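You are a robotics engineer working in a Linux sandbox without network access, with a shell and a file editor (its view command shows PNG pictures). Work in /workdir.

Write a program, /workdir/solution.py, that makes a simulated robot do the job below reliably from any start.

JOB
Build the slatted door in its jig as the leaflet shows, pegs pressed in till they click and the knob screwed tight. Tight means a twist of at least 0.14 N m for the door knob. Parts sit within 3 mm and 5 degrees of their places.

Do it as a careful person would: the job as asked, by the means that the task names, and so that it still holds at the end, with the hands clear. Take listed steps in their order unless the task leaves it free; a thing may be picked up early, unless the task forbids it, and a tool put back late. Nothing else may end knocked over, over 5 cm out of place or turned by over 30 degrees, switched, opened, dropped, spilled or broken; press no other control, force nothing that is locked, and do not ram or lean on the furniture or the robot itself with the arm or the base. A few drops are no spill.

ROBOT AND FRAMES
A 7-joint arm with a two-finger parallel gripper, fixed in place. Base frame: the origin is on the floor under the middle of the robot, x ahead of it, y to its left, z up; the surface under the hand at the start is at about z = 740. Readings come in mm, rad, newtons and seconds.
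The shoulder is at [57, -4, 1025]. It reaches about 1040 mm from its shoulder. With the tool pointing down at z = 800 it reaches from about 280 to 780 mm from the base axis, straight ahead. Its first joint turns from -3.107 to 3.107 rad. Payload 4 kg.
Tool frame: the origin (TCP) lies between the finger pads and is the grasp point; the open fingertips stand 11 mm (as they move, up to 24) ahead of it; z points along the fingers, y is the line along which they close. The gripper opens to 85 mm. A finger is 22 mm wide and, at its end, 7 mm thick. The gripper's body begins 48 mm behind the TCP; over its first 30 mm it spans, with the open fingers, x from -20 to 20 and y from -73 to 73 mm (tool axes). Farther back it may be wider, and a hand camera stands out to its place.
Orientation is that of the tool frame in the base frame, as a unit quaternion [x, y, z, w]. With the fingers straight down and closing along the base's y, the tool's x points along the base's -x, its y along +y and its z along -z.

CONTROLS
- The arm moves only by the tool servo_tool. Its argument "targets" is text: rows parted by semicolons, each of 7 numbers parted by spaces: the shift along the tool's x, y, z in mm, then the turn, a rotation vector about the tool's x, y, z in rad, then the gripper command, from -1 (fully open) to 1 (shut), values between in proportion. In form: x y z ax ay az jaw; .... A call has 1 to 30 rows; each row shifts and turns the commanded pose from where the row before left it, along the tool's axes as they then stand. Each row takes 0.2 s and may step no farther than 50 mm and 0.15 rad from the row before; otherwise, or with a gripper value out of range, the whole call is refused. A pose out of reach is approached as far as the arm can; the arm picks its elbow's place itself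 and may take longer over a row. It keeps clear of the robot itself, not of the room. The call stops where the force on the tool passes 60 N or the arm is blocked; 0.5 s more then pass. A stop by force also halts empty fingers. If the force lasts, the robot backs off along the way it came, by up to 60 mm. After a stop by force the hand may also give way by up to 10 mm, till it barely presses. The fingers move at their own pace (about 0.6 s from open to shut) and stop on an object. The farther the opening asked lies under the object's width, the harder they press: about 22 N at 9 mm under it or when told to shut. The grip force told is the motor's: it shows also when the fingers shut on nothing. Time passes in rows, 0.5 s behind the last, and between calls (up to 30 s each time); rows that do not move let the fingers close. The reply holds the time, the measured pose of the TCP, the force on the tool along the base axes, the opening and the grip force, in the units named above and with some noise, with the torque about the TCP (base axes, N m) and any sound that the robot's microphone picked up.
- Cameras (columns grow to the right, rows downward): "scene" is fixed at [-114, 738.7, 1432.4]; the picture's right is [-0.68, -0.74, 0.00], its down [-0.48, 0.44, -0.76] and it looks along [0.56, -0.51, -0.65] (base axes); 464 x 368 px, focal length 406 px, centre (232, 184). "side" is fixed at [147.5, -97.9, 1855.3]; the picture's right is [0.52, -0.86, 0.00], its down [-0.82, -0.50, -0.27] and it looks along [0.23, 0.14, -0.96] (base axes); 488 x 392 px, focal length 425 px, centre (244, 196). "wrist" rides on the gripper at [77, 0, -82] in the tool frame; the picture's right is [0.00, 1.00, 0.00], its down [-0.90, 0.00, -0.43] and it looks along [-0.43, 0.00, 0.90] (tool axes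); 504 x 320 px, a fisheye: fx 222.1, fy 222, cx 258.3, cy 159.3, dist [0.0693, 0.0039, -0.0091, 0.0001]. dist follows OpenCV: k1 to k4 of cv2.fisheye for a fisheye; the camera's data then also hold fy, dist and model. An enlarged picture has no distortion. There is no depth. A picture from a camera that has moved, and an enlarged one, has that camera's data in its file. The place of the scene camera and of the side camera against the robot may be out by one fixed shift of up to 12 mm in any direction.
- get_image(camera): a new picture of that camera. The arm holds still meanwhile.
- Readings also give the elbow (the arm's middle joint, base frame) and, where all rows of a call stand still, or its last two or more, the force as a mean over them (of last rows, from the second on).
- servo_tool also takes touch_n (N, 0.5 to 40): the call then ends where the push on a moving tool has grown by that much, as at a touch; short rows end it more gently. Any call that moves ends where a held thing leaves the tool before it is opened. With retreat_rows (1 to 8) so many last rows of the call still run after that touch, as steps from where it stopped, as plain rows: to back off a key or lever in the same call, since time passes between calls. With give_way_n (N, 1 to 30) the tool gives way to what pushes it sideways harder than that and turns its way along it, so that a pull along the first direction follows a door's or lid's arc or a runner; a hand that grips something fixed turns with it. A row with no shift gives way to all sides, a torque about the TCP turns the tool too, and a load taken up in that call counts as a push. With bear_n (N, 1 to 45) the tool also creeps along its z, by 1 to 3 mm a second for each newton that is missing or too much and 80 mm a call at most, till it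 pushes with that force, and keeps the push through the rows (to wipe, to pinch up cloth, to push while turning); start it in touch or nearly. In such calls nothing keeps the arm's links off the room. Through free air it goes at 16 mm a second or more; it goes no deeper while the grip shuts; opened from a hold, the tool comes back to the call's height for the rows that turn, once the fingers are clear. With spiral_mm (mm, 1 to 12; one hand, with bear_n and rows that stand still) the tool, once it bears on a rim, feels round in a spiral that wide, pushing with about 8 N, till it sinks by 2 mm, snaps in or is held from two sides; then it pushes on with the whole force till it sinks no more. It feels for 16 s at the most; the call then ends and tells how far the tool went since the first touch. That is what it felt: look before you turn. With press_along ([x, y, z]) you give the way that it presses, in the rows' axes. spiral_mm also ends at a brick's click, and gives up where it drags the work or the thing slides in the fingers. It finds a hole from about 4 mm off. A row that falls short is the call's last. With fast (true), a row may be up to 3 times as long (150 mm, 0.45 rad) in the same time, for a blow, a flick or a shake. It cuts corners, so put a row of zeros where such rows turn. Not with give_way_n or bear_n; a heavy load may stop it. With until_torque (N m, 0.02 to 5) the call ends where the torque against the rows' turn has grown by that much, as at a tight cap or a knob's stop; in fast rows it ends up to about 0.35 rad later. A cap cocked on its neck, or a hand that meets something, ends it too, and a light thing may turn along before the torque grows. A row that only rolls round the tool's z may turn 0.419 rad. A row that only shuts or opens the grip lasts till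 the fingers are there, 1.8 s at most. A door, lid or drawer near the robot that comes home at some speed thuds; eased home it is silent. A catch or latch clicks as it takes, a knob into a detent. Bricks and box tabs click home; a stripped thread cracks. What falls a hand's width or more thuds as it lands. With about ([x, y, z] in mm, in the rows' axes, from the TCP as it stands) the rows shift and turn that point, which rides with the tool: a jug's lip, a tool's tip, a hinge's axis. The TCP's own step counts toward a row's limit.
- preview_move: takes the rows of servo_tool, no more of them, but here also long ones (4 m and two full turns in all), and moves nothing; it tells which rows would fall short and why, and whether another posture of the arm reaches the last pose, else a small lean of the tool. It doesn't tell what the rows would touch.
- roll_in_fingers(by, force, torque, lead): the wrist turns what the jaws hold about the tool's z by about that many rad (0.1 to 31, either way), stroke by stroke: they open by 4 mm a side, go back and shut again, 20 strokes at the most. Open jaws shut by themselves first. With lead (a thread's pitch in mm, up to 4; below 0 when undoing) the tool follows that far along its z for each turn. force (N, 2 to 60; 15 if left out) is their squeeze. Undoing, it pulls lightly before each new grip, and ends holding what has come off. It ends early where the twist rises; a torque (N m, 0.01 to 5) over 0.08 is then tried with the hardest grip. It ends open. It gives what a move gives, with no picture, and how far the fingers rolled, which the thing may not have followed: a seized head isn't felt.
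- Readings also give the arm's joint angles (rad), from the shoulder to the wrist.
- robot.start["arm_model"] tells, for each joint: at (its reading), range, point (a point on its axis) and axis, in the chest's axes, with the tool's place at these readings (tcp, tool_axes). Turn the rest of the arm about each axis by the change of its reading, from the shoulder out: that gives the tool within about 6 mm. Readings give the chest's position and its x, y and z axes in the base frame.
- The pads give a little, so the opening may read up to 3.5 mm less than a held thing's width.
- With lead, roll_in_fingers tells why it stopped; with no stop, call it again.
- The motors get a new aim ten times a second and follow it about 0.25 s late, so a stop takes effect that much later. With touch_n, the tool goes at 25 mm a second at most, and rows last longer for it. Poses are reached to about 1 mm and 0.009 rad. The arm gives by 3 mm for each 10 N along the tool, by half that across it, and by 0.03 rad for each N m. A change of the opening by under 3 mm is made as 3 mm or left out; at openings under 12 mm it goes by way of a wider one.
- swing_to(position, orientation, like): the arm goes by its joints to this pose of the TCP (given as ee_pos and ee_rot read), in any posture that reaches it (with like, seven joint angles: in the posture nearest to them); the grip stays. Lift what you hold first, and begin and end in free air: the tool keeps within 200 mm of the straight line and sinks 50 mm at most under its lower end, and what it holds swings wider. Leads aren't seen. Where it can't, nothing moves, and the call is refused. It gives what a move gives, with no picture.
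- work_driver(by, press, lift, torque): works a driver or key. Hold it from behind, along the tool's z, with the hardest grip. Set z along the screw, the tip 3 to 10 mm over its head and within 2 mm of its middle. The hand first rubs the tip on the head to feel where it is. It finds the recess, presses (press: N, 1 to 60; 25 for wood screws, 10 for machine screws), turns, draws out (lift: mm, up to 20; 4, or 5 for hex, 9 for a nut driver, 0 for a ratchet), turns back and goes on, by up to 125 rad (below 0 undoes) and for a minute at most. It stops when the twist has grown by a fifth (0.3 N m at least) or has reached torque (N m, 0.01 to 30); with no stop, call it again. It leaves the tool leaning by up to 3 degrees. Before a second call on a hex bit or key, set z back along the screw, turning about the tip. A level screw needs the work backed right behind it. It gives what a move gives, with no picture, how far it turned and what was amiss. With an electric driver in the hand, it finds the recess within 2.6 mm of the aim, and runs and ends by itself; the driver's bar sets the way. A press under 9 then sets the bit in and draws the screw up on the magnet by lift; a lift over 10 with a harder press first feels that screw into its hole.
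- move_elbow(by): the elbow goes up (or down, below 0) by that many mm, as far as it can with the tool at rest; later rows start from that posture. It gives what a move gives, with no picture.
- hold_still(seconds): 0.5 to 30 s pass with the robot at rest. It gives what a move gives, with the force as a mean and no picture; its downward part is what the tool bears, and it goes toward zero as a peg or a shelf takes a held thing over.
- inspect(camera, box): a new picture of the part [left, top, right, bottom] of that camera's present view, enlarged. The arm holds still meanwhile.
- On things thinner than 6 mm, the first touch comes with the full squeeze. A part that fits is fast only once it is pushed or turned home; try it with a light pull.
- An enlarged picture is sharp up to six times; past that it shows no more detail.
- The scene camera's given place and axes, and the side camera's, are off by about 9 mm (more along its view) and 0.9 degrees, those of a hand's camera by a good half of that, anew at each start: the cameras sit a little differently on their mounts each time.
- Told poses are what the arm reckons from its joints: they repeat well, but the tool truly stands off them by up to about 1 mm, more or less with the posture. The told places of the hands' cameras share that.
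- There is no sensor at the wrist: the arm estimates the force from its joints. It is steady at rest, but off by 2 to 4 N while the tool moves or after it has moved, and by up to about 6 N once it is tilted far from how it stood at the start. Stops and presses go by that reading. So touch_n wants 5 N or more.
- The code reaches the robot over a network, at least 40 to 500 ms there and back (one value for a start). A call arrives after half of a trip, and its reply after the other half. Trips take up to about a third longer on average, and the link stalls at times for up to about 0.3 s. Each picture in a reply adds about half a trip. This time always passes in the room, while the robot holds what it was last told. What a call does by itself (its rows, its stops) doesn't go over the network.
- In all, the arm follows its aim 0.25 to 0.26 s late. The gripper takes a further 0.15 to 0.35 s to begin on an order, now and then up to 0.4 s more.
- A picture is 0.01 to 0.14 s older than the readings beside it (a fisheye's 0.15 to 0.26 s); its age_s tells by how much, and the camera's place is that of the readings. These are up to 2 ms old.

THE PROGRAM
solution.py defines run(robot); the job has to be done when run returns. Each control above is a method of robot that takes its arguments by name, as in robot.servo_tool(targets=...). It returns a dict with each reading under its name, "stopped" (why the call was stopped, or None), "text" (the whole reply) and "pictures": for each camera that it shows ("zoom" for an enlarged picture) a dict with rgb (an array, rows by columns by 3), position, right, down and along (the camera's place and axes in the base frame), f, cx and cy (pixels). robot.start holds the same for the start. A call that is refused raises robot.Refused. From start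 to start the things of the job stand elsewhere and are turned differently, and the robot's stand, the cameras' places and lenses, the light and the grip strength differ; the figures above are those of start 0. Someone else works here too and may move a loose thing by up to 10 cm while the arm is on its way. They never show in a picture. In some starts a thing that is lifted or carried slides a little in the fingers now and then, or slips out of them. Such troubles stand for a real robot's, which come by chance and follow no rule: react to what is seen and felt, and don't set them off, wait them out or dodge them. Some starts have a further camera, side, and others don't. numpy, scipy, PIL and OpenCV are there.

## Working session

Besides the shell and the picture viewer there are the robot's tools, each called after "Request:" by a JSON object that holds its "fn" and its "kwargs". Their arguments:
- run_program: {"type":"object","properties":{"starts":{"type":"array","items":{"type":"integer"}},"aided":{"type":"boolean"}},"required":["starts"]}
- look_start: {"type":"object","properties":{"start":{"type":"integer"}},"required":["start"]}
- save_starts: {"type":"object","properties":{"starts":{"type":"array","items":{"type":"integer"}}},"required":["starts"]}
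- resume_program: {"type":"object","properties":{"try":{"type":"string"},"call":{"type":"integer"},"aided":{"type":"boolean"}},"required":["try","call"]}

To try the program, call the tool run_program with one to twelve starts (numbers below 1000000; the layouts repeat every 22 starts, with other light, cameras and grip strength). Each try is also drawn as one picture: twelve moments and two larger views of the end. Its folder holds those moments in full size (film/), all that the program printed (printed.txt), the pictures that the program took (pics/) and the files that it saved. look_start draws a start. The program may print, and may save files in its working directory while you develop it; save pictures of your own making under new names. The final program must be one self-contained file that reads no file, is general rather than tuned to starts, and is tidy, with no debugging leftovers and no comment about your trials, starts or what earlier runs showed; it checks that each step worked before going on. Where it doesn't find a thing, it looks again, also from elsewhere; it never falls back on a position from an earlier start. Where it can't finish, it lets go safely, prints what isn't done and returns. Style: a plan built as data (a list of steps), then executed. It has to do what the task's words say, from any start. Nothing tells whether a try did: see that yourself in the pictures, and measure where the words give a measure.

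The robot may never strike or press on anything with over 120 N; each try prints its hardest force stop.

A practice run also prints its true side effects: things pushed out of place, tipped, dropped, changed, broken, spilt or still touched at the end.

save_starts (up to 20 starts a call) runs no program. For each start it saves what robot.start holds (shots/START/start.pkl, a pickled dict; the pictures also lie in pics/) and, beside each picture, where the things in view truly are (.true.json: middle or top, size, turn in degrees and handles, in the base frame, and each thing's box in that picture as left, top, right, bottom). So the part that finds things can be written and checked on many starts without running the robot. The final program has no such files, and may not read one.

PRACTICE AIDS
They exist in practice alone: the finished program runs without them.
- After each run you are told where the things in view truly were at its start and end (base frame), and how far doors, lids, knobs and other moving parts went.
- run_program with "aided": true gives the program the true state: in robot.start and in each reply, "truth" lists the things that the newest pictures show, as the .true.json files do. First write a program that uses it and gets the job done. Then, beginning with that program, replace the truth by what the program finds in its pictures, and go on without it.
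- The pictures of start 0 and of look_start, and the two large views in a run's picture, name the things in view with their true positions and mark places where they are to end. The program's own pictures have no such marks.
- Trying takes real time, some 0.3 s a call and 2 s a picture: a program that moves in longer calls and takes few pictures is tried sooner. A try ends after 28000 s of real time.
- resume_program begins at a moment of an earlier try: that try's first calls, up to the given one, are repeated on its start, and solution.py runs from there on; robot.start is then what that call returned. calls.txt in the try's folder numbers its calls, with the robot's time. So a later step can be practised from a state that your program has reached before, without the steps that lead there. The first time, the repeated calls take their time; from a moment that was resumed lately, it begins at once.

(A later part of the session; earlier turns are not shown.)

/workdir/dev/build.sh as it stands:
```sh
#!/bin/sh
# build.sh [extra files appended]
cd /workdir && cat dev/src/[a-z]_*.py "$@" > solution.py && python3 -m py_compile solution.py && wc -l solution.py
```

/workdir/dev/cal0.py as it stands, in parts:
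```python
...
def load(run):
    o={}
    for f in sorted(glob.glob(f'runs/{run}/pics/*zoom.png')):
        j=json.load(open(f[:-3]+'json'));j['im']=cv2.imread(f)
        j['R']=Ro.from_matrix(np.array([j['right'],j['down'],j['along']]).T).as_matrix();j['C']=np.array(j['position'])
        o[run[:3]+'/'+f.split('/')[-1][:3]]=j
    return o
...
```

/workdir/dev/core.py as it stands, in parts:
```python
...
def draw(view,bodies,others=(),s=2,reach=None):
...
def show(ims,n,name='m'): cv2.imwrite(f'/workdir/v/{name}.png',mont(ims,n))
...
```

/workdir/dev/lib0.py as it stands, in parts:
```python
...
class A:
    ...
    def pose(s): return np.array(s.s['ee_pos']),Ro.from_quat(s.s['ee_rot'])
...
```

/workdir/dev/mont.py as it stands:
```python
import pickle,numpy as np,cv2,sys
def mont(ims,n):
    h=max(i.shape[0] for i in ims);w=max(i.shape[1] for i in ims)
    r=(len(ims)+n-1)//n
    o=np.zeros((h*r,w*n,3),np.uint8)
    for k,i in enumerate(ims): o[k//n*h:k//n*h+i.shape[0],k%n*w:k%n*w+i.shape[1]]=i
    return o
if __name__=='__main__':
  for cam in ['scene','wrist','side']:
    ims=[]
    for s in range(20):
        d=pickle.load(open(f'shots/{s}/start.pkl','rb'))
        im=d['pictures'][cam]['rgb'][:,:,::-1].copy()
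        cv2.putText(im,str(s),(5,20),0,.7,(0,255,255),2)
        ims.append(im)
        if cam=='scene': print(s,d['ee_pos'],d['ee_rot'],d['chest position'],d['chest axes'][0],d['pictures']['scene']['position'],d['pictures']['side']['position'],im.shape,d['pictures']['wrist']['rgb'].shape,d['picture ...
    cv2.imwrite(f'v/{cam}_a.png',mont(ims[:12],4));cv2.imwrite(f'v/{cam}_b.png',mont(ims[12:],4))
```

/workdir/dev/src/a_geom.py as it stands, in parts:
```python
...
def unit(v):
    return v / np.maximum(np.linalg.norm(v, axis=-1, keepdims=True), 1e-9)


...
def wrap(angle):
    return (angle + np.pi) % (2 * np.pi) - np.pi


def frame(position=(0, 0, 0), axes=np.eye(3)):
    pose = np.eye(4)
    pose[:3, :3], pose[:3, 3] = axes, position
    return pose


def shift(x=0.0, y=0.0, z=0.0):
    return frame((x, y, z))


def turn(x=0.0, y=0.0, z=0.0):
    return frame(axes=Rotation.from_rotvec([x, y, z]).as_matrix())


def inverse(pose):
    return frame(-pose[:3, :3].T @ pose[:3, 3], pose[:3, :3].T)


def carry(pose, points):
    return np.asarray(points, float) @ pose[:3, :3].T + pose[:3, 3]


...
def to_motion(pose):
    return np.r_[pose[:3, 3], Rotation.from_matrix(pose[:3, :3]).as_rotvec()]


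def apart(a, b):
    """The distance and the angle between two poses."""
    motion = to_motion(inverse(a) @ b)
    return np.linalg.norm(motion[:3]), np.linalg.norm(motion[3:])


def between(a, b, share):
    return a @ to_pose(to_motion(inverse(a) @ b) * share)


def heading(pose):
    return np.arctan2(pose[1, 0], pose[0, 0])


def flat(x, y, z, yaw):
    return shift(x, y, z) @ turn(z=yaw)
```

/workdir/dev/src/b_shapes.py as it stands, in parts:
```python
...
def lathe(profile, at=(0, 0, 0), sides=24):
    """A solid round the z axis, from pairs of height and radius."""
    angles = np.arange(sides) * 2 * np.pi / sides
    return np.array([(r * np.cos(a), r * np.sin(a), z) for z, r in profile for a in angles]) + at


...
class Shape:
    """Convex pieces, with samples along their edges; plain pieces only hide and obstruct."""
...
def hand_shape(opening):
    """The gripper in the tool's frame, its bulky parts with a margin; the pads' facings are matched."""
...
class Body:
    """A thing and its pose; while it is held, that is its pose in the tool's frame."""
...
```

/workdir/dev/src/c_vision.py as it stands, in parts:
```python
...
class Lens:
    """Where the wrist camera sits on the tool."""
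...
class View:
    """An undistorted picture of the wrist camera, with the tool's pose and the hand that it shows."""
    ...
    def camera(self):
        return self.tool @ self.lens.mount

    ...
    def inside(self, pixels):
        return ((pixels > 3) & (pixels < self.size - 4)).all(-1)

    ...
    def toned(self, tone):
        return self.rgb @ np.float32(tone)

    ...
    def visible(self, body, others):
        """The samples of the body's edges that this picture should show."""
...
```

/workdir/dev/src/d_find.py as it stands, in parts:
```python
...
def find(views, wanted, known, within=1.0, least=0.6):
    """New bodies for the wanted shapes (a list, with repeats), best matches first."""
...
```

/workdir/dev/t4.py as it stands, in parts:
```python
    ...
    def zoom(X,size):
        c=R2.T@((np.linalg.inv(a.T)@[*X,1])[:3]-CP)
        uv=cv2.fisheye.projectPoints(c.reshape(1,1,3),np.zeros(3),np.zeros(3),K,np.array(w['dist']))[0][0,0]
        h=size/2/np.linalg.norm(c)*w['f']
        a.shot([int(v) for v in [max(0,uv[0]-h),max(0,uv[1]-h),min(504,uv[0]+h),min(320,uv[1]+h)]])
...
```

```bash
cd /workdir && cat > dev/src/e_arm.py <<'E'
# ---------------------------------------------------------------- the arm

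SHOULDER = np.array([60.0, 0.0, 1025.0])
UPPER_ARM, FOREARM, WRIST_TO_TOOL = 420.8, 314.4, 309.5
DOWN = turn(y=np.pi)
WIDE_OPEN = 85.2
COLUMN = Body(Shape([lathe(((0, 75), (420, 75)), sides=12)], spacing=40.0), shift(SHOULDER[0], 0, TABLE))


class Trouble(Exception):
    """Something did not go as meant; the step may be tried again."""


def posture(pose):
    """The joint angles that reach the pose with the elbow straight up."""
    wrist = pose[:3, 3] - WRIST_TO_TOOL * pose[:3, 2] - SHOULDER
    swivel = np.arctan2(wrist[1], wrist[0])
    elbow = np.arccos(np.clip((wrist @ wrist - UPPER_ARM ** 2 - FOREARM ** 2) / (2 * UPPER_ARM * FOREARM), -1, 1))
    lift = np.arctan2(np.hypot(*wrist[:2]), wrist[2])
    lift -= np.arctan2(FOREARM * np.sin(elbow), UPPER_ARM + FOREARM * np.cos(elbow))
    rest = turn(y=-lift - elbow) @ turn(z=-swivel) @ pose
    return np.array([swivel, lift, 0, elbow, -np.arctan2(rest[1, 2], rest[0, 2]),
                     np.arccos(rest[2, 2].clip(-1, 1)), -np.arctan2(-rest[2, 1], rest[2, 0])])


def leeway(pose):
    """How far the pose keeps the joints from their stops and the wrist from lining up."""
    q = posture(pose)
    return min(q[3] - 0.3, 2.47 - q[3], 2.5 - abs(q[4]), q[5] - 0.25, 1.97 - q[5], 2.75 - abs(q[6]))


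def stance(pose):
    """A pose as reach, bearing and height from the shoulder's axis, two leans and a spin."""
    x, y = pose[:2, 3] - SHOULDER[:2]
    local = turn(z=-np.arctan2(y, x)) @ pose
    axis = np.cross(-UP, local[:3, 2])
    lean = unit(axis) * np.arctan2(np.linalg.norm(axis), -local[2, 2])
    near = posture(pose)[6] + np.pi
    spin = near + wrap(heading(turn(*-lean) @ local @ DOWN) - near)
    return np.array([np.hypot(x, y), np.arctan2(y, x), pose[2, 3], lean[0], lean[1], spin])


def from_stance(values):
    reach, bearing, z, sideways, inward, spin = values
    return flat(*SHOULDER[:2], z, bearing) @ shift(reach) @ turn(sideways, inward) @ turn(z=spin) @ DOWN


def sweep(stances, step=36.0):
    """Poses, a row apart, along a way through the stances that starts and ends gently."""
    path = []
    for a, b in zip(stances, stances[1:]):
        probes = [from_stance(a + (b - a) * share) for share in np.linspace(0, 1, 5)]
        rows = max(max(gap / step, angle / 0.125) for gap, angle in map(apart, probes, probes[1:])) * 4
        if rows > 0.01:
            path += [from_stance(a + (b - a) * share) for share in eased(rows)]
    return path


def eased(rows):
    steps = np.r_[0.5, np.ones(max(0, int(np.ceil(rows)) - 1)), 0.5]
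    return steps.cumsum() / steps.sum()


def straight(a, b, step):
    gap, angle = apart(a, b)
    return [between(a, b, share) for share in eased(max(gap / step, angle / min(0.125, 0.012 * step)))]


def clearance(poses, opening, things, load=None, enough=25.0):
    """The least gap that the arm, and a load in its hand, keeps from the things and the table."""
    poses = np.array(poses)
    movers = [(hand_shape(round(opening)), poses)] + ([(load.shape, poses @ load.pose)] if load else [])
    least = enough
    for shape, places in movers:
        points = (shape.outline @ places[:, :3, :3].transpose(0, 2, 1) + places[:, None, :3, 3]).reshape(-1, 3)
        least = min(least, points[:, 2].min() - TABLE)
        low = points[points[:, 2] < TABLE + 70 + enough]
        for thing in (*things, COLUMN):
            tall = thing.shape.radius > 220
            local = carry(inverse(thing.pose), points if tall else low)
            local = local[((local > thing.shape.low - enough) & (local < thing.shape.high + enough)).all(1)]
            if len(local):
                into = np.linalg.inv(places) @ thing.pose
                corners = thing.shape.corners @ into[:, :3, :3].transpose(0, 2, 1) + into[:, None, :3, 3]
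                least = min(least, thing.shape.gap(local).min(), shape.gap(corners).min())
    forearms = np.vstack([forearm(pose) for pose in poses[::2]])
    gaps = [thing.shape.gap(carry(inverse(thing.pose), forearms)).min() - 65 for thing in things if thing.shape is LEAFLET]
    return min([least, *gaps])


def forearm(pose):
    swivel, lift = posture(pose)[:2]
    elbow = SHOULDER + carry(turn(z=swivel) @ turn(y=lift), UPPER_ARM * UP)
    return np.linspace(elbow, carry(pose, -WRIST_TO_TOOL * UP), 10)


def plan_way(start, goal, opening, things, load=None):
    """The lowest way from one pose to another that keeps clear of the things."""
    a, b = stance(start), stance(goal)
    wanted = min(18.0, 0.8 * clearance([start, goal], opening, things, load))
    ways = []
    for rise, reach in sorted(product((0, 35, 80, 150, 240, 330), (900, 560, 450, 350)), key=lambda w: w[0] - w[1] / 3):
        high = [np.r_[end[:2], max(a[2], b[2]) + rise, end[3:]] for end in (a, b)]
        drawn = [np.r_[np.clip(end[0], 330, reach), end[1:3], 0, 0, end[5]] for end in high]
        for vias in ([[], high] if reach == 900 else [[high[0], *drawn, high[1]], drawn]):
            path = sweep([a, *vias, b]) or [goal]
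            joints = np.array([posture(pose) for pose in (start, *path)])
            if min(map(leeway, path)) > min(leeway(start), leeway(goal), 0) - 0.08 and abs(np.diff(joints, axis=0)).max() < 0.5:
                gap = clearance(path, opening, things, load)
                if gap >= wanted:
                    return path
                ways.append((gap, path))
    gap, path = max(ways, key=lambda way: way[0], default=(0, None))
    if gap < min(3.0, wanted / 2) or path is None:
        raise Trouble("no clear way")
    return path


class Arm:
    """Sends the tool along paths of poses, and keeps track of the pose that it was last told."""

    def __init__(self, robot):
        self.robot, self.jaw, self.heard = robot, -1.0, ""
        self.read(robot.start)
        self.aim = self.pose

    def read(self, reply):
        self.pose = frame(reply["ee_pos"], Rotation.from_quat(reply["ee_rot"]).as_matrix())
        self.opening, self.force = reply["grip_width"], np.array(reply["ft_force"])
        self.stopped, self.text = reply.get("stopped"), reply.get("text", "")
        self.heard += self.text

    def follow(self, path, **options):
        """Runs the path and tells whether it came to its end."""
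        for first in range(0, len(path), 30):
            part = path[first:first + 30]
            rows = [[*to_motion(inverse(a) @ b), self.jaw] for a, b in zip([self.aim, *part], part)]
            self.read(self.robot.servo_tool(targets=";".join(" ".join(f"{v:.5f}" for v in row) for row in rows), **options))
            gap, angle = apart(self.pose, part[-1])
            if self.stopped or "bear_n" in options or gap > 20 or angle > 0.1:
                self.aim = self.pose
                return False
            self.aim = part[-1]
        return True

    def move(self, path):
        """Runs a path through free air, and comes to rest."""
        if not self.follow([*path, path[-1]]):
            raise Trouble(f"the arm stopped short ({self.stopped})")
        self.aim = between(self.aim, self.pose, 0.25)

    def line(self, goal, step=20.0):
        self.move(straight(self.aim, goal, step))

    def feel(self, goal, step, force):
        """Moves toward the goal until the tool is pushed back; tells whether it got there."""
        return self.follow(straight(self.aim, goal, step), touch_n=force)

    def set_jaw(self, opening):
        """The opening that the fingers take with the next rows."""
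        self.jaw = float(np.clip(1 - 2 * opening / WIDE_OPEN, -1, 1))

    def grip(self, opening):
        self.set_jaw(opening)
        self.follow([self.aim] * 2)

    def swing(self, goal):
        self.read(self.robot.swing_to(position=goal[:3, 3].tolist(), like=posture(goal).tolist(),
                                      orientation=Rotation.from_matrix(goal[:3, :3]).as_quat().tolist()))
        self.aim = self.pose


E
cat > dev/src/f_bench.py <<'E'
# ---------------------------------------------------------------- what is where

STOCK = [JIG, LEAFLET, BLOCK, KNOB_STILE, HINGE_STILE, NARROW_RAIL, WIDE_RAIL, STRIP, STRIP] + [SLAT] * 7
SMALL_STOCK = [PEG] * 4 + [KNOB]
FIXED = (1e-3,) * 3 + (1e-5,) * 3
LOOSE = (20, 20, 0.5, 0.002, 0.002, 0.2)
SEATED = (0.7, 0.7, 0.1, 0.0007, 0.0007, 0.004)
FREE = (3, 3, 4, 0.05, 0.05, 0.05)
SURVEY_BOX, NEAR_BOX = [110, 0, 406, 290], [98, 0, 418, 320]


class Bench:
    """The things on the table as the wrist camera has shown them."""

    def __init__(self, robot, arm):
        self.robot, self.arm, self.things, self.load = robot, arm, [], None
        self.fisheye = robot.start["pictures"]["wrist"]
        self.told_mount = inverse(arm.pose) @ self.camera_pose(self.fisheye)
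        self.lens = Lens(self.told_mount)
        self.drift = np.eye(4)

    @staticmethod
    def camera_pose(picture):
        axes = np.array([picture[name] for name in ("right", "down", "along")]).T
        return frame(picture["position"], Rotation.from_matrix(axes).as_matrix())

    def all(self, shape, built=None):
        return [thing for thing in self.things if thing.shape is shape and built in (None, thing.built)]

    @property
    def jig(self):
        return self.all(JIG)[0]

    @property
    def standing(self):
        return [thing for thing in self.things if not thing.held]

    def picture(self, region=NEAR_BOX):
        picture = self.robot.inspect(camera="wrist", box=region)["pictures"]["zoom"]
        tool = frame(self.arm.pose[:3, 3], (self.camera_pose(picture) @ inverse(self.told_mount))[:3, :3])
        opening = self.load.width if self.load else self.arm.opening
        return View(picture, tool, Body(hand_shape(round(opening, 1)), np.eye(4), FIXED, held=True), self.lens)

    def close_up(self, point, size):
        """A picture of so many mm round a point."""
        seen = carry(inverse(self.arm.pose @ self.lens.mount), point)
        angle = np.arctan2(np.hypot(*seen[:2]), seen[2])
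        angle *= 1 + sum(k * angle ** (2 * n + 2) for n, k in enumerate(self.fisheye["dist"]))
        pixel = unit(seen[:2]) * angle * self.fisheye["f"] + (self.fisheye["cx"], self.fisheye["cy"])
        half = min(size / 2 / np.linalg.norm(seen) * self.fisheye["f"], 150)
        pixel = pixel.clip(half, np.array(self.fisheye["rgb"].shape[1::-1]) - half)
        return self.picture([int(v) for v in (*(pixel - half), *(pixel + half))])

    def travel(self, goal):
        opening = self.load.width if self.load else max(self.arm.opening, WIDE_OPEN * (1 - self.arm.jaw) / 2)
        self.arm.move(plan_way(self.arm.aim, goal, opening, self.standing, self.load))

    def survey(self):
        """Looks over the whole table from above, finds the things and calibrates the camera."""
        arm = self.arm
        arm.line(shift(z=max(0.0, 1130 - arm.pose[2, 3])) @ arm.aim, 30)
        side = 1 if stance(arm.pose)[1] > 0 else -1
        stances = [np.array([500, side * bearing, 1100, 0, -0.44, np.pi]) for bearing in np.linspace(1.35, -1.35, 6)]
        arm.swing(from_stance(stances[0] + (0, 0, 30, 0, 0, 0)))
        views = []
        for values in stances:
            arm.move(sweep([stance(arm.aim), values]))
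            views.append(self.picture(SURVEY_BOX))
            views[-1].hand = views[0].hand
        fit(views, [views[0].hand], reaches=(12, 8, 4, 2, 1), calibrate=True)
        self.things = find(views, STOCK, [], 2.5)
        fit(views, [*self.things, views[0].hand], reaches=(6, 3, 1.5, 1), calibrate=True)
        self.complete(views)
        if not self.all(JIG):
            raise Trouble("the jig is not to be seen")
        self.orient_jig(views)
        self.views = views

    def complete(self, views):
        """Adds the things that are still missing, where the views show them."""
        for stock in (STOCK, SMALL_STOCK):
            missing = [shape for shape in dict.fromkeys(stock) for _ in range(stock.count(shape) - len(self.all(shape)))]
            self.things += find(views, missing, self.things)
        slats = self.all(SLAT)
        if len(slats) == 7 and not self.all(RACK):
            middle = np.mean([slat.centre for slat in slats], axis=0)
            self.things.append(Body(RACK, flat(*middle[:2], TABLE, heading(slats[0].pose) + np.pi / 2)))

    def orient_jig(self, views):
        """Turns the jig's frame so that the red fence is on its knob side."""
        def redness(y):
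            points = carry(self.jig.pose, [(x, y, FENCE) for x in np.linspace(-135, 135, 28)])
            values = []
            for view in views:
                pixels = view.pixels(points)
                columns, rows = pixels[view.inside(pixels)].astype(int).T
                values += list(view.toned(WALNUT)[rows, columns])
            return np.percentile(values or [0], 75)

        if redness(120) > redness(-120):
            self.jig.pose = self.jig.pose @ turn(z=np.pi)
        self.jig.pose = flat(*self.jig.pose[:3, 3], heading(self.jig.pose))
        self.jig.play, self.jig.built = FIXED, True

    def refine(self, view, bodies, reaches=(4, 2, 1, 0.6)):
        """Fits the bodies to the view, and notes how the arm's reckoning differs from the bench's frame here."""
        fit([view], bodies, self.things, reaches)
        self.drift = view.told @ inverse(view.tool)


E
cat > dev/debug_tail.py <<'E'


# ======== development only ========
import pickle as _pk, time as _tm, sys as _sys
np.set_printoptions(precision=2, suppress=True, linewidth=220)
_T0=_tm.time()
NAMES={v:k for k,v in list(globals().items()) if isinstance(v,Shape)}
def pp(T): return '%.2f %.2f %.2f t %.1f %.1f y %.2f'%(*T[:3,3],T[2,0]*1e3,T[2,1]*1e3,np.degrees(heading(T)))
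def mo(T): return str(to_motion(T)*[1,1,1,1e3,1e3,1e3])
_NP=[0]
_pic=Bench.picture
def _picture(self,region=NEAR_BOX):
    v=_pic(self,region);v.n=_NP[0];_NP[0]+=1
    _pk.dump(dict(rgb=v.rgb.astype(np.uint8),f=v.focal,c=v.centre,tool=v.told,mount=self.lens.mount,opening=self.load.width if self.load else self.arm.opening,
        things=[(NAMES[t.shape],t.pose,t.held,t.built,t.tone,t.play) for t in self.things]),open('view%03d.pkl'%v.n,'wb'))
    return v
Bench.picture=_picture
_rd=Arm.read
_CALLS=[0]
def _read(self,reply):
    _rd(self,reply);self.t=reply.get('t')
    if self.stopped or 'sound' in self.text.lower() or 'heard' in self.text.lower() or globals().get('LOUD'): print('   [%s]'%self.t,self.text.replace('\n',' | ')[:700])
Arm.read=_read
E
cat > dev/t_survey.py <<'E'
def run(robot):
    cv2.setNumThreads(1)
    arm=Arm(robot);b=Bench(robot,arm)
    try: b.survey()
    finally:
        print(mo(inverse(b.told_mount)@b.lens.mount),_tm.time()-_T0)
        print(len(b.things),' '.join('%s %.2f'%(NAMES[t.shape][:4],getattr(t,'score',0)) for t in b.things))
    J=b.jig.pose
    for k,(sp,d) in enumerate([(np.pi,0),(np.pi/2,0),(3*np.pi/2,0)]):
        s=stance(frame(J[:3,3],DOWN[:3,:3]));s[2]=J[2,3]+130;s[5]=sp;s[0]-=30
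        b.travel(from_stance(s));b.picture()
    _pk.dump([(NAMES[t.shape],t.pose) for t in b.things],open('things.pkl','wb'))
    robot.inspect(camera='scene',box=[0,0,463,367])
    p=robot.start['pictures']['scene'];c=carry(inverse(b.camera_pose(p)),carry(arm.pose,[40,0,-80]));u=c[:2]/c[2]*p['f']+[p['cx'],p['cy']];h=140/c[2]*p['f']
    robot.inspect(camera='scene',box=[int(max(0,u[0]-h)),int(max(0,u[1]-h)),int(min(463,u[0]+h)),int(min(367,u[1]+h))])
E
dev/build.sh dev/debug_tail.py dev/t_survey.py
```

```text
857 solution.py
```

Request:
{"fn": "run_program", "kwargs": {"starts": [1,6,16,19]}}

```text
start 1: the program ran to its end; ended at 73 s after 22 calls; force stops 0; side effects: none; picture: runs/009_start1/film.png
truly, at the start (base frame, mm): knob stile middle [437.0, 93.0, 760.0], turned 178.0 degrees; hinge stile middle [411.0, 203.0, 760.0], turned 0.0 degrees; narrow door rail middle [362.0, 292.0, 755.0], turned -102.0 degrees; wide door rail middle [381.0, 409.0, 755.0], turned -79.0 degrees; door slat middle [497.0, -341.0, 762.0], turned -141.0 degrees; door slat middle [505.0, -375.0, 762.0], turned -141.0 degrees; door slat middle [512.0, -409.0, 762.0], turned -138.0 degrees; door slat middle [520.0, -444.0, 762.0], turned -138.0 degrees; door slat middle [528.0, -478.0, 762.0], turned -138.0 degrees; door slat middle [536.0, -512.0, 762.0], turned -138.0 degrees; door slat middle [543.0, -546.0, 762.0], turned -140.0 degrees; cover strip middle [360.0, -400.0, 745.0], turned -110.0 degrees; cover strip middle [260.0, -349.0, 745.0], turned 73.0 degrees; walnut peg middle [594.0, 186.0, 747.0], turned 136.0 degrees; walnut peg middle [593.0, 221.0, 747.0], turned 135.0 degrees; walnut peg middle [652.0, 389.0, 747.0], turned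 157.0 degrees
truly, at the end (base frame, mm): knob stile middle [437.0, 93.0, 760.0], turned 178.0 degrees; hinge stile middle [411.0, 203.0, 760.0], turned 0.0 degrees; narrow door rail middle [362.0, 292.0, 755.0], turned -102.0 degrees; wide door rail middle [381.0, 409.0, 755.0], turned -79.0 degrees; door slat middle [497.0, -341.0, 762.0], turned -141.0 degrees; door slat middle [505.0, -375.0, 762.0], turned -141.0 degrees; door slat middle [512.0, -409.0, 762.0], turned -138.0 degrees; door slat middle [520.0, -444.0, 762.0], turned -138.0 degrees; door slat middle [528.0, -478.0, 762.0], turned -138.0 degrees; door slat middle [536.0, -512.0, 762.0], turned -138.0 degrees; door slat middle [543.0, -546.0, 762.0], turned -140.0 degrees; cover strip middle [360.0, -400.0, 745.0], turned -110.0 degrees; cover strip middle [260.0, -349.0, 745.0], turned 73.0 degrees; walnut peg middle [594.0, 186.0, 747.0], turned 136.0 degrees; walnut peg middle [593.0, 221.0, 747.0], turned 135.0 degrees; walnut peg middle [652.0, 389.0, 747.0], turned 157.0 degrees
[-3.27 -3.81 10.1  -9.89  4.02  7.73] 95.13505291938782
22 STRI 1.00 SLAT 0.99 STRI 0.98 WIDE 0.98 SLAT 0.98 SLAT 0.98 SLAT 0.98 SLAT 0.97 BLOC 0.96 SLAT 0.96 HING 0.96 JIG 0.95 SLAT 0.95 NARR 0.93 LEAF 0.93 KNOB 0.92 PEG 0.89 PEG 0.88 PEG 0.85 KNOB 0.77 PEG 0.74 RACK 0.00

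start 6: the program ran to its end; ended at 73 s after 22 calls; force stops 0; side effects: none; picture: runs/009_start6/film.png
truly, at the start (base frame, mm): knob stile middle [403.0, 231.0, 761.0], turned -2.0 degrees; hinge stile middle [423.0, 301.0, 760.0], turned 0.0 degrees; narrow door rail middle [376.0, 363.0, 755.0], turned -91.0 degrees; wide door rail middle [460.0, 555.0, 755.0], turned -89.0 degrees; door slat middle [529.0, -208.0, 762.0], turned -180.0 degrees; door slat middle [525.0, -243.0, 762.0], turned -180.0 degrees; door slat middle [521.0, -278.0, 762.0], turned -180.0 degrees; door slat middle [517.0, -313.0, 762.0], turned -180.0 degrees; door slat middle [513.0, -347.0, 762.0], turned -180.0 degrees; door slat middle [509.0, -382.0, 762.0], turned -180.0 degrees; door slat middle [505.0, -417.0, 762.0], turned -180.0 degrees; cover strip middle [331.0, -289.0, 745.0], turned -105.0 degrees; cover strip middle [532.0, -486.0, 745.0], turned 180.0 degrees; walnut peg middle [428.0, 463.0, 747.0], turned 149.0 degrees; walnut peg middle [662.0, 389.0, 747.0], turned -96.0 degrees; walnut peg middle [313.0, 512.0, 747.0], turned -105.0 degrees
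truly, at the end (base frame, mm): knob stile middle [403.0, 231.0, 761.0], turned -2.0 degrees; hinge stile middle [423.0, 301.0, 760.0], turned 0.0 degrees; narrow door rail middle [376.0, 363.0, 755.0], turned -91.0 degrees; wide door rail middle [460.0, 555.0, 755.0], turned -89.0 degrees; door slat middle [529.0, -208.0, 762.0], turned -180.0 degrees; door slat middle [525.0, -243.0, 762.0], turned -180.0 degrees; door slat middle [521.0, -278.0, 762.0], turned -180.0 degrees; door slat middle [517.0, -313.0, 762.0], turned -180.0 degrees; door slat middle [513.0, -347.0, 762.0], turned -180.0 degrees; door slat middle [509.0, -382.0, 762.0], turned -180.0 degrees; door slat middle [505.0, -417.0, 762.0], turned -180.0 degrees; cover strip middle [331.0, -289.0, 745.0], turned -105.0 degrees; cover strip middle [532.0, -486.0, 745.0], turned 180.0 degrees; walnut peg middle [428.0, 463.0, 747.0], turned 149.0 degrees; walnut peg middle [662.0, 389.0, 747.0], turned -96.0 degrees; walnut peg middle [313.0, 512.0, 747.0], turned -105.0 degrees
[ 2.39  4.54  6.44  7.55 -4.46  3.99] 98.26425242424011
22 STRI 1.00 SLAT 0.99 BLOC 0.99 STRI 0.98 SLAT 0.98 SLAT 0.98 SLAT 0.97 WIDE 0.97 SLAT 0.97 LEAF 0.97 JIG 0.96 SLAT 0.96 SLAT 0.95 NARR 0.95 KNOB 0.93 HING 0.92 PEG 0.94 PEG 0.88 PEG 0.86 PEG 0.84 KNOB 0.83 RACK 0.00

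start 16: the program ran to its end; ended at 84 s after 23 calls; force stops 0; side effects: none; picture: runs/009_start16/film.png
truly, at the start (base frame, mm): knob stile middle [194.0, 479.0, 761.0], turned 43.0 degrees; hinge stile middle [181.0, 583.0, 760.0], turned 45.0 degrees; narrow door rail middle [61.0, 572.0, 755.0], turned -39.0 degrees; wide door rail middle [-4.0, 686.0, 755.0], turned 106.0 degrees; door slat middle [585.0, 297.0, 762.0], turned -46.0 degrees; door slat middle [609.0, 272.0, 762.0], turned -46.0 degrees; door slat middle [634.0, 247.0, 762.0], turned -43.0 degrees; door slat middle [658.0, 222.0, 762.0], turned -43.0 degrees; door slat middle [683.0, 197.0, 762.0], turned -43.0 degrees; door slat middle [707.0, 171.0, 762.0], turned -94.0 degrees; door slat middle [731.0, 146.0, 762.0], turned -112.0 degrees; cover strip middle [495.0, 66.0, 745.0], turned -66.0 degrees; cover strip middle [566.0, 132.0, 745.0], turned -35.0 degrees; walnut peg middle [311.0, 610.0, 747.0], turned 140.0 degrees; walnut peg middle [373.0, 783.0, 747.0], turned 59.0 degrees; walnut peg middle [179.0, 865.0, 747.0], turned 132.0 degrees
truly, at the end (base frame, mm): knob stile middle [194.0, 479.0, 761.0], turned 43.0 degrees; hinge stile middle [181.0, 583.0, 760.0], turned 45.0 degrees; narrow door rail middle [61.0, 572.0, 755.0], turned -39.0 degrees; wide door rail middle [-4.0, 686.0, 755.0], turned 106.0 degrees; door slat middle [585.0, 297.0, 762.0], turned -46.0 degrees; door slat middle [609.0, 272.0, 762.0], turned -46.0 degrees; door slat middle [634.0, 247.0, 762.0], turned -43.0 degrees; door slat middle [658.0, 222.0, 762.0], turned -43.0 degrees; door slat middle [683.0, 197.0, 762.0], turned -43.0 degrees; door slat middle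 [707.0, 171.0, 762.0], turned -94.0 degrees; door slat middle [731.0, 146.0, 762.0], turned -112.0 degrees; cover strip middle [495.0, 66.0, 745.0], turned -66.0 degrees; cover strip middle [566.0, 132.0, 745.0], turned -35.0 degrees; walnut peg middle [311.0, 610.0, 747.0], turned 140.0 degrees; walnut peg middle [373.0, 783.0, 747.0], turned 59.0 degrees; walnut peg middle [179.0, 865.0, 747.0], turned 132.0 degrees
[-3.2   3.06 -3.84 -0.65 -3.54 -3.08] 102.1914074420929
22 STRI 1.00 STRI 1.00 WIDE 1.00 SLAT 0.99 JIG 0.99 KNOB 0.98 NARR 0.97 SLAT 0.97 SLAT 0.96 SLAT 0.96 SLAT 0.95 BLOC 0.95 SLAT 0.95 SLAT 0.95 LEAF 0.93 HING 0.92 PEG 0.96 PEG 0.92 PEG 0.88 KNOB 0.84 PEG 0.84 RACK 0.00

start 19: the program ran to its end; ended at 75 s after 23 calls; force stops 0; side effects: none; picture: runs/009_start19/film.png
truly, at the start (base frame, mm): knob stile middle [469.0, -88.0, 761.0], turned -48.0 degrees; hinge stile middle [560.0, -59.0, 760.0], turned -45.0 degrees; narrow door rail middle [560.0, 49.0, 755.0], turned -135.0 degrees; wide door rail middle [622.0, 80.0, 755.0], turned -135.0 degrees; door slat middle [139.0, -400.0, 762.0], turned -142.0 degrees; door slat middle [127.0, -433.0, 762.0], turned -142.0 degrees; door slat middle [115.0, -466.0, 762.0], turned -142.0 degrees; door slat middle [104.0, -499.0, 762.0], turned -142.0 degrees; door slat middle [92.0, -532.0, 762.0], turned -142.0 degrees; door slat middle [80.0, -565.0, 762.0], turned -142.0 degrees; door slat middle [69.0, -598.0, 762.0], turned -142.0 degrees; cover strip middle [-91.0, -568.0, 745.0], turned -30.0 degrees; cover strip middle [229.0, -152.0, 745.0], turned -147.0 degrees; walnut peg middle [614.0, -205.0, 747.0], turned 77.0 degrees; walnut peg middle [738.0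, 111.0, 747.0], turned 95.0 degrees; walnut peg middle [688.0, 128.0, 747.0], turned 98.0 degrees
truly, at the end (base frame, mm): knob stile middle [469.0, -88.0, 761.0], turned -48.0 degrees; hinge stile middle [560.0, -59.0, 760.0], turned -45.0 degrees; narrow door rail middle [560.0, 49.0, 755.0], turned -135.0 degrees; wide door rail middle [622.0, 80.0, 755.0], turned -135.0 degrees; door slat middle [139.0, -400.0, 762.0], turned -142.0 degrees; door slat middle [127.0, -433.0, 762.0], turned -142.0 degrees; door slat middle [115.0, -466.0, 762.0], turned -142.0 degrees; door slat middle [104.0, -499.0, 762.0], turned -142.0 degrees; door slat middle [92.0, -532.0, 762.0], turned -142.0 degrees; door slat middle [80.0, -565.0, 762.0], turned -142.0 degrees; door slat middle [69.0, -598.0, 762.0], turned -142.0 degrees; cover strip middle [-91.0, -568.0, 745.0], turned -30.0 degrees; cover strip middle [229.0, -152.0, 745.0], turned -147.0 degrees; walnut peg middle [614.0, -205.0, 747.0], turned 77.0 degrees; walnut peg middle [738.0, 111.0, 747.0], turned 95.0 degrees; walnut peg middle [688.0, 128.0, 747.0], turned 98.0 degrees
[ 0.8  -3.02  2.18  1.88 10.44  0.81] 101.03790092468262
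22 STRI 1.00 SLAT 1.00 SLAT 1.00 SLAT 1.00 SLAT 1.00 SLAT 1.00 BLOC 0.98 WIDE 0.98 JIG 0.98 SLAT 0.97 NARR 0.97 SLAT 0.97 STRI 0.97 KNOB 0.95 HING 0.94 LEAF 0.92 PEG 0.95 PEG 0.93 PEG 0.93 PEG 0.90 KNOB 0.74 RACK 0.00
```

```bash
cd /workdir && cat >> dev/core.py <<'E'
SH={v:k for k,v in NAMES.items()}
def loadview(run,n,lens=None):
    d=pickle.load(open(f'/workdir/runs/{run}/view{n:03d}.pkl','rb'))
    v=View(dict(rgb=d['rgb'],f=d['f'],cx=d['c'][0]+.5,cy=d['c'][1]+.5),d['tool'],Body(hand_shape(round(d['opening'],1)),np.eye(4),FIXED,True),lens or Lens(d['mount']))
    v.things=[]
    for nm,pose,held,built,tone,play in d['things']:
        b=Body(SH[nm],pose,play,held);b.built=built;b.tone=tone;v.things.append(b)
    return v
def mo(T): return to_motion(T)*[1,1,1,1e3,1e3,1e3]
cv2.setNumThreads(1)
E
cat > dev/u7.py <<'E'
exec(open('/workdir/dev/core.py').read())
ims=[]
for s in (1,6,16,19):
    run=f'009_start{s}';v=loadview(run,8);lens=v.lens;B=v.things
    V=[loadview(run,n,lens) for n in range(9)];m0=lens.mount
    for v in V:v.hand=V[0].hand
    for b in B:
        if b.shape is JIG: b.play=(5,5,3,.002,.002,.02);J=b;z0=b.pose[2,3]
    C=[b for b in B if b.shape not in(RACK,LEAFLET)]
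    fit(V,C+[v.hand],B,reaches=(3,1.5,1,.7),calibrate=True)
    print(s,'dmount',mo(inverse(m0)@lens.mount),'tcp shift',carry(lens.mount@inverse(m0),[0,0,30])-[0,0,30],'jig z',z0,J.pose[2,3])
    print('   view errs',[mo(inverse(v.told)@v.tool).round(1).tolist() for v in V[5:]])
    print('   z',np.array([b.pose[2,3]-b.shape.rest[2,3] for b in C]))
    r=[b for b in B if b.shape is RACK][0]
    ims.append(draw(max(V[:6],key=lambda v:len(v.visible(r,B).points)),[r,*[b for b in B if b.shape is KNOB]],B,s=1.4)[:500])
import glob
for s in (1,16):
    ims.append(cv2.resize(cv2.imread(sorted(glob.glob(f'runs/009_start{s}/pics/*zoom.png'))[-1]),None,fx=1.3,fy=1.3))
show(ims[:2]+ims[4:],2)
E
python3 dev/u7.py
```

```text
1 dmount [ 0.04 -0.01 -0.06 -0.37 -0.62 -0.5 ] tcp shift [ 0.   -0.03 -0.07] jig z 748.6358732624585 748.9188496121682
   view errs [[0.6, -0.3, 0.2, 0.4, 1.8, -0.1], [0.3, 0.1, -0.0, 1.3, -0.2, 0.0], [0.7, -0.1, -0.1, 1.0, -2.3, -1.0], [-0.1, -0.0, -0.1, -1.2, 0.3, -0.5]]
   z [740.21 740.05 740.54 739.88 740.14 740.05 740.05 740.06 739.1  739.94 739.67 738.92 739.85 739.82 739.94 739.97 739.44 739.85 739.81 739.8 ]
6 dmount [-0.02  0.08 -0.07  0.72  0.13 -0.02] tcp shift [ 0.03 -0.01 -0.05] jig z 749.0886876630359 749.1086667782894
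   view errs [[-0.1, -0.2, 0.2, -0.6, 0.0, 0.2], [0.1, 0.1, 0.4, 0.1, 0.0, -0.5], [0.5, -0.1, 0.1, 0.2, 0.4, 0.4], [0.3, -0.3, 0.1, 0.7, 0.7, -0.4]]
   z [740.35 740.08 739.83 739.97 740.21 740.02 739.98 740.21 740.06 739.11 740.37 740.1  739.97 739.89 739.69 740.   739.92 740.5  740.53 739.79]
16 dmount [-0.01  0.2  -0.07  1.67  0.06 -0.14] tcp shift [ 0.05 -0.   -0.02] jig z 748.9820179436307 749.1611694450866
   view errs [[0.0, 0.0, 0.0, 0.0, 0.0, 0.0], [-0.1, 0.4, 0.7, 0.3, -0.7, -0.3], [0.2, -0.1, 0.3, -0.4, 0.6, 0.0], [-0.1, -0.1, 0.3, -0.4, 0.9, 0.1]]
   z [739.84 739.88 739.9  740.44 739.16 739.77 740.   740.24 740.37 740.37 740.41 739.76 740.6  740.34 739.91 740.3  740.11 739.96 740.27 740.17]
19 dmount [-0.02  0.14 -0.08  1.15 -0.07 -0.33] tcp shift [ 0.04 -0.02 -0.04] jig z 749.0504053298185 749.2587390057697
   view errs [[0.0, 0.0, 0.0, 0.0, 0.0, 0.0], [-0.1, 0.2, 0.4, 0.1, -0.2, 0.8], [0.3, 0.1, 0.2, 0.0, 0.4, 0.5], [-0.0, -0.3, 0.2, -0.0, 0.5, 0.1]]
   z [739.74 740.05 739.9  739.77 739.96 739.9  739.63 740.41 739.26 740.1  740.16 740.14 739.7  739.98 740.   740.69 740.17 740.15 740.43 740.3 ]
```

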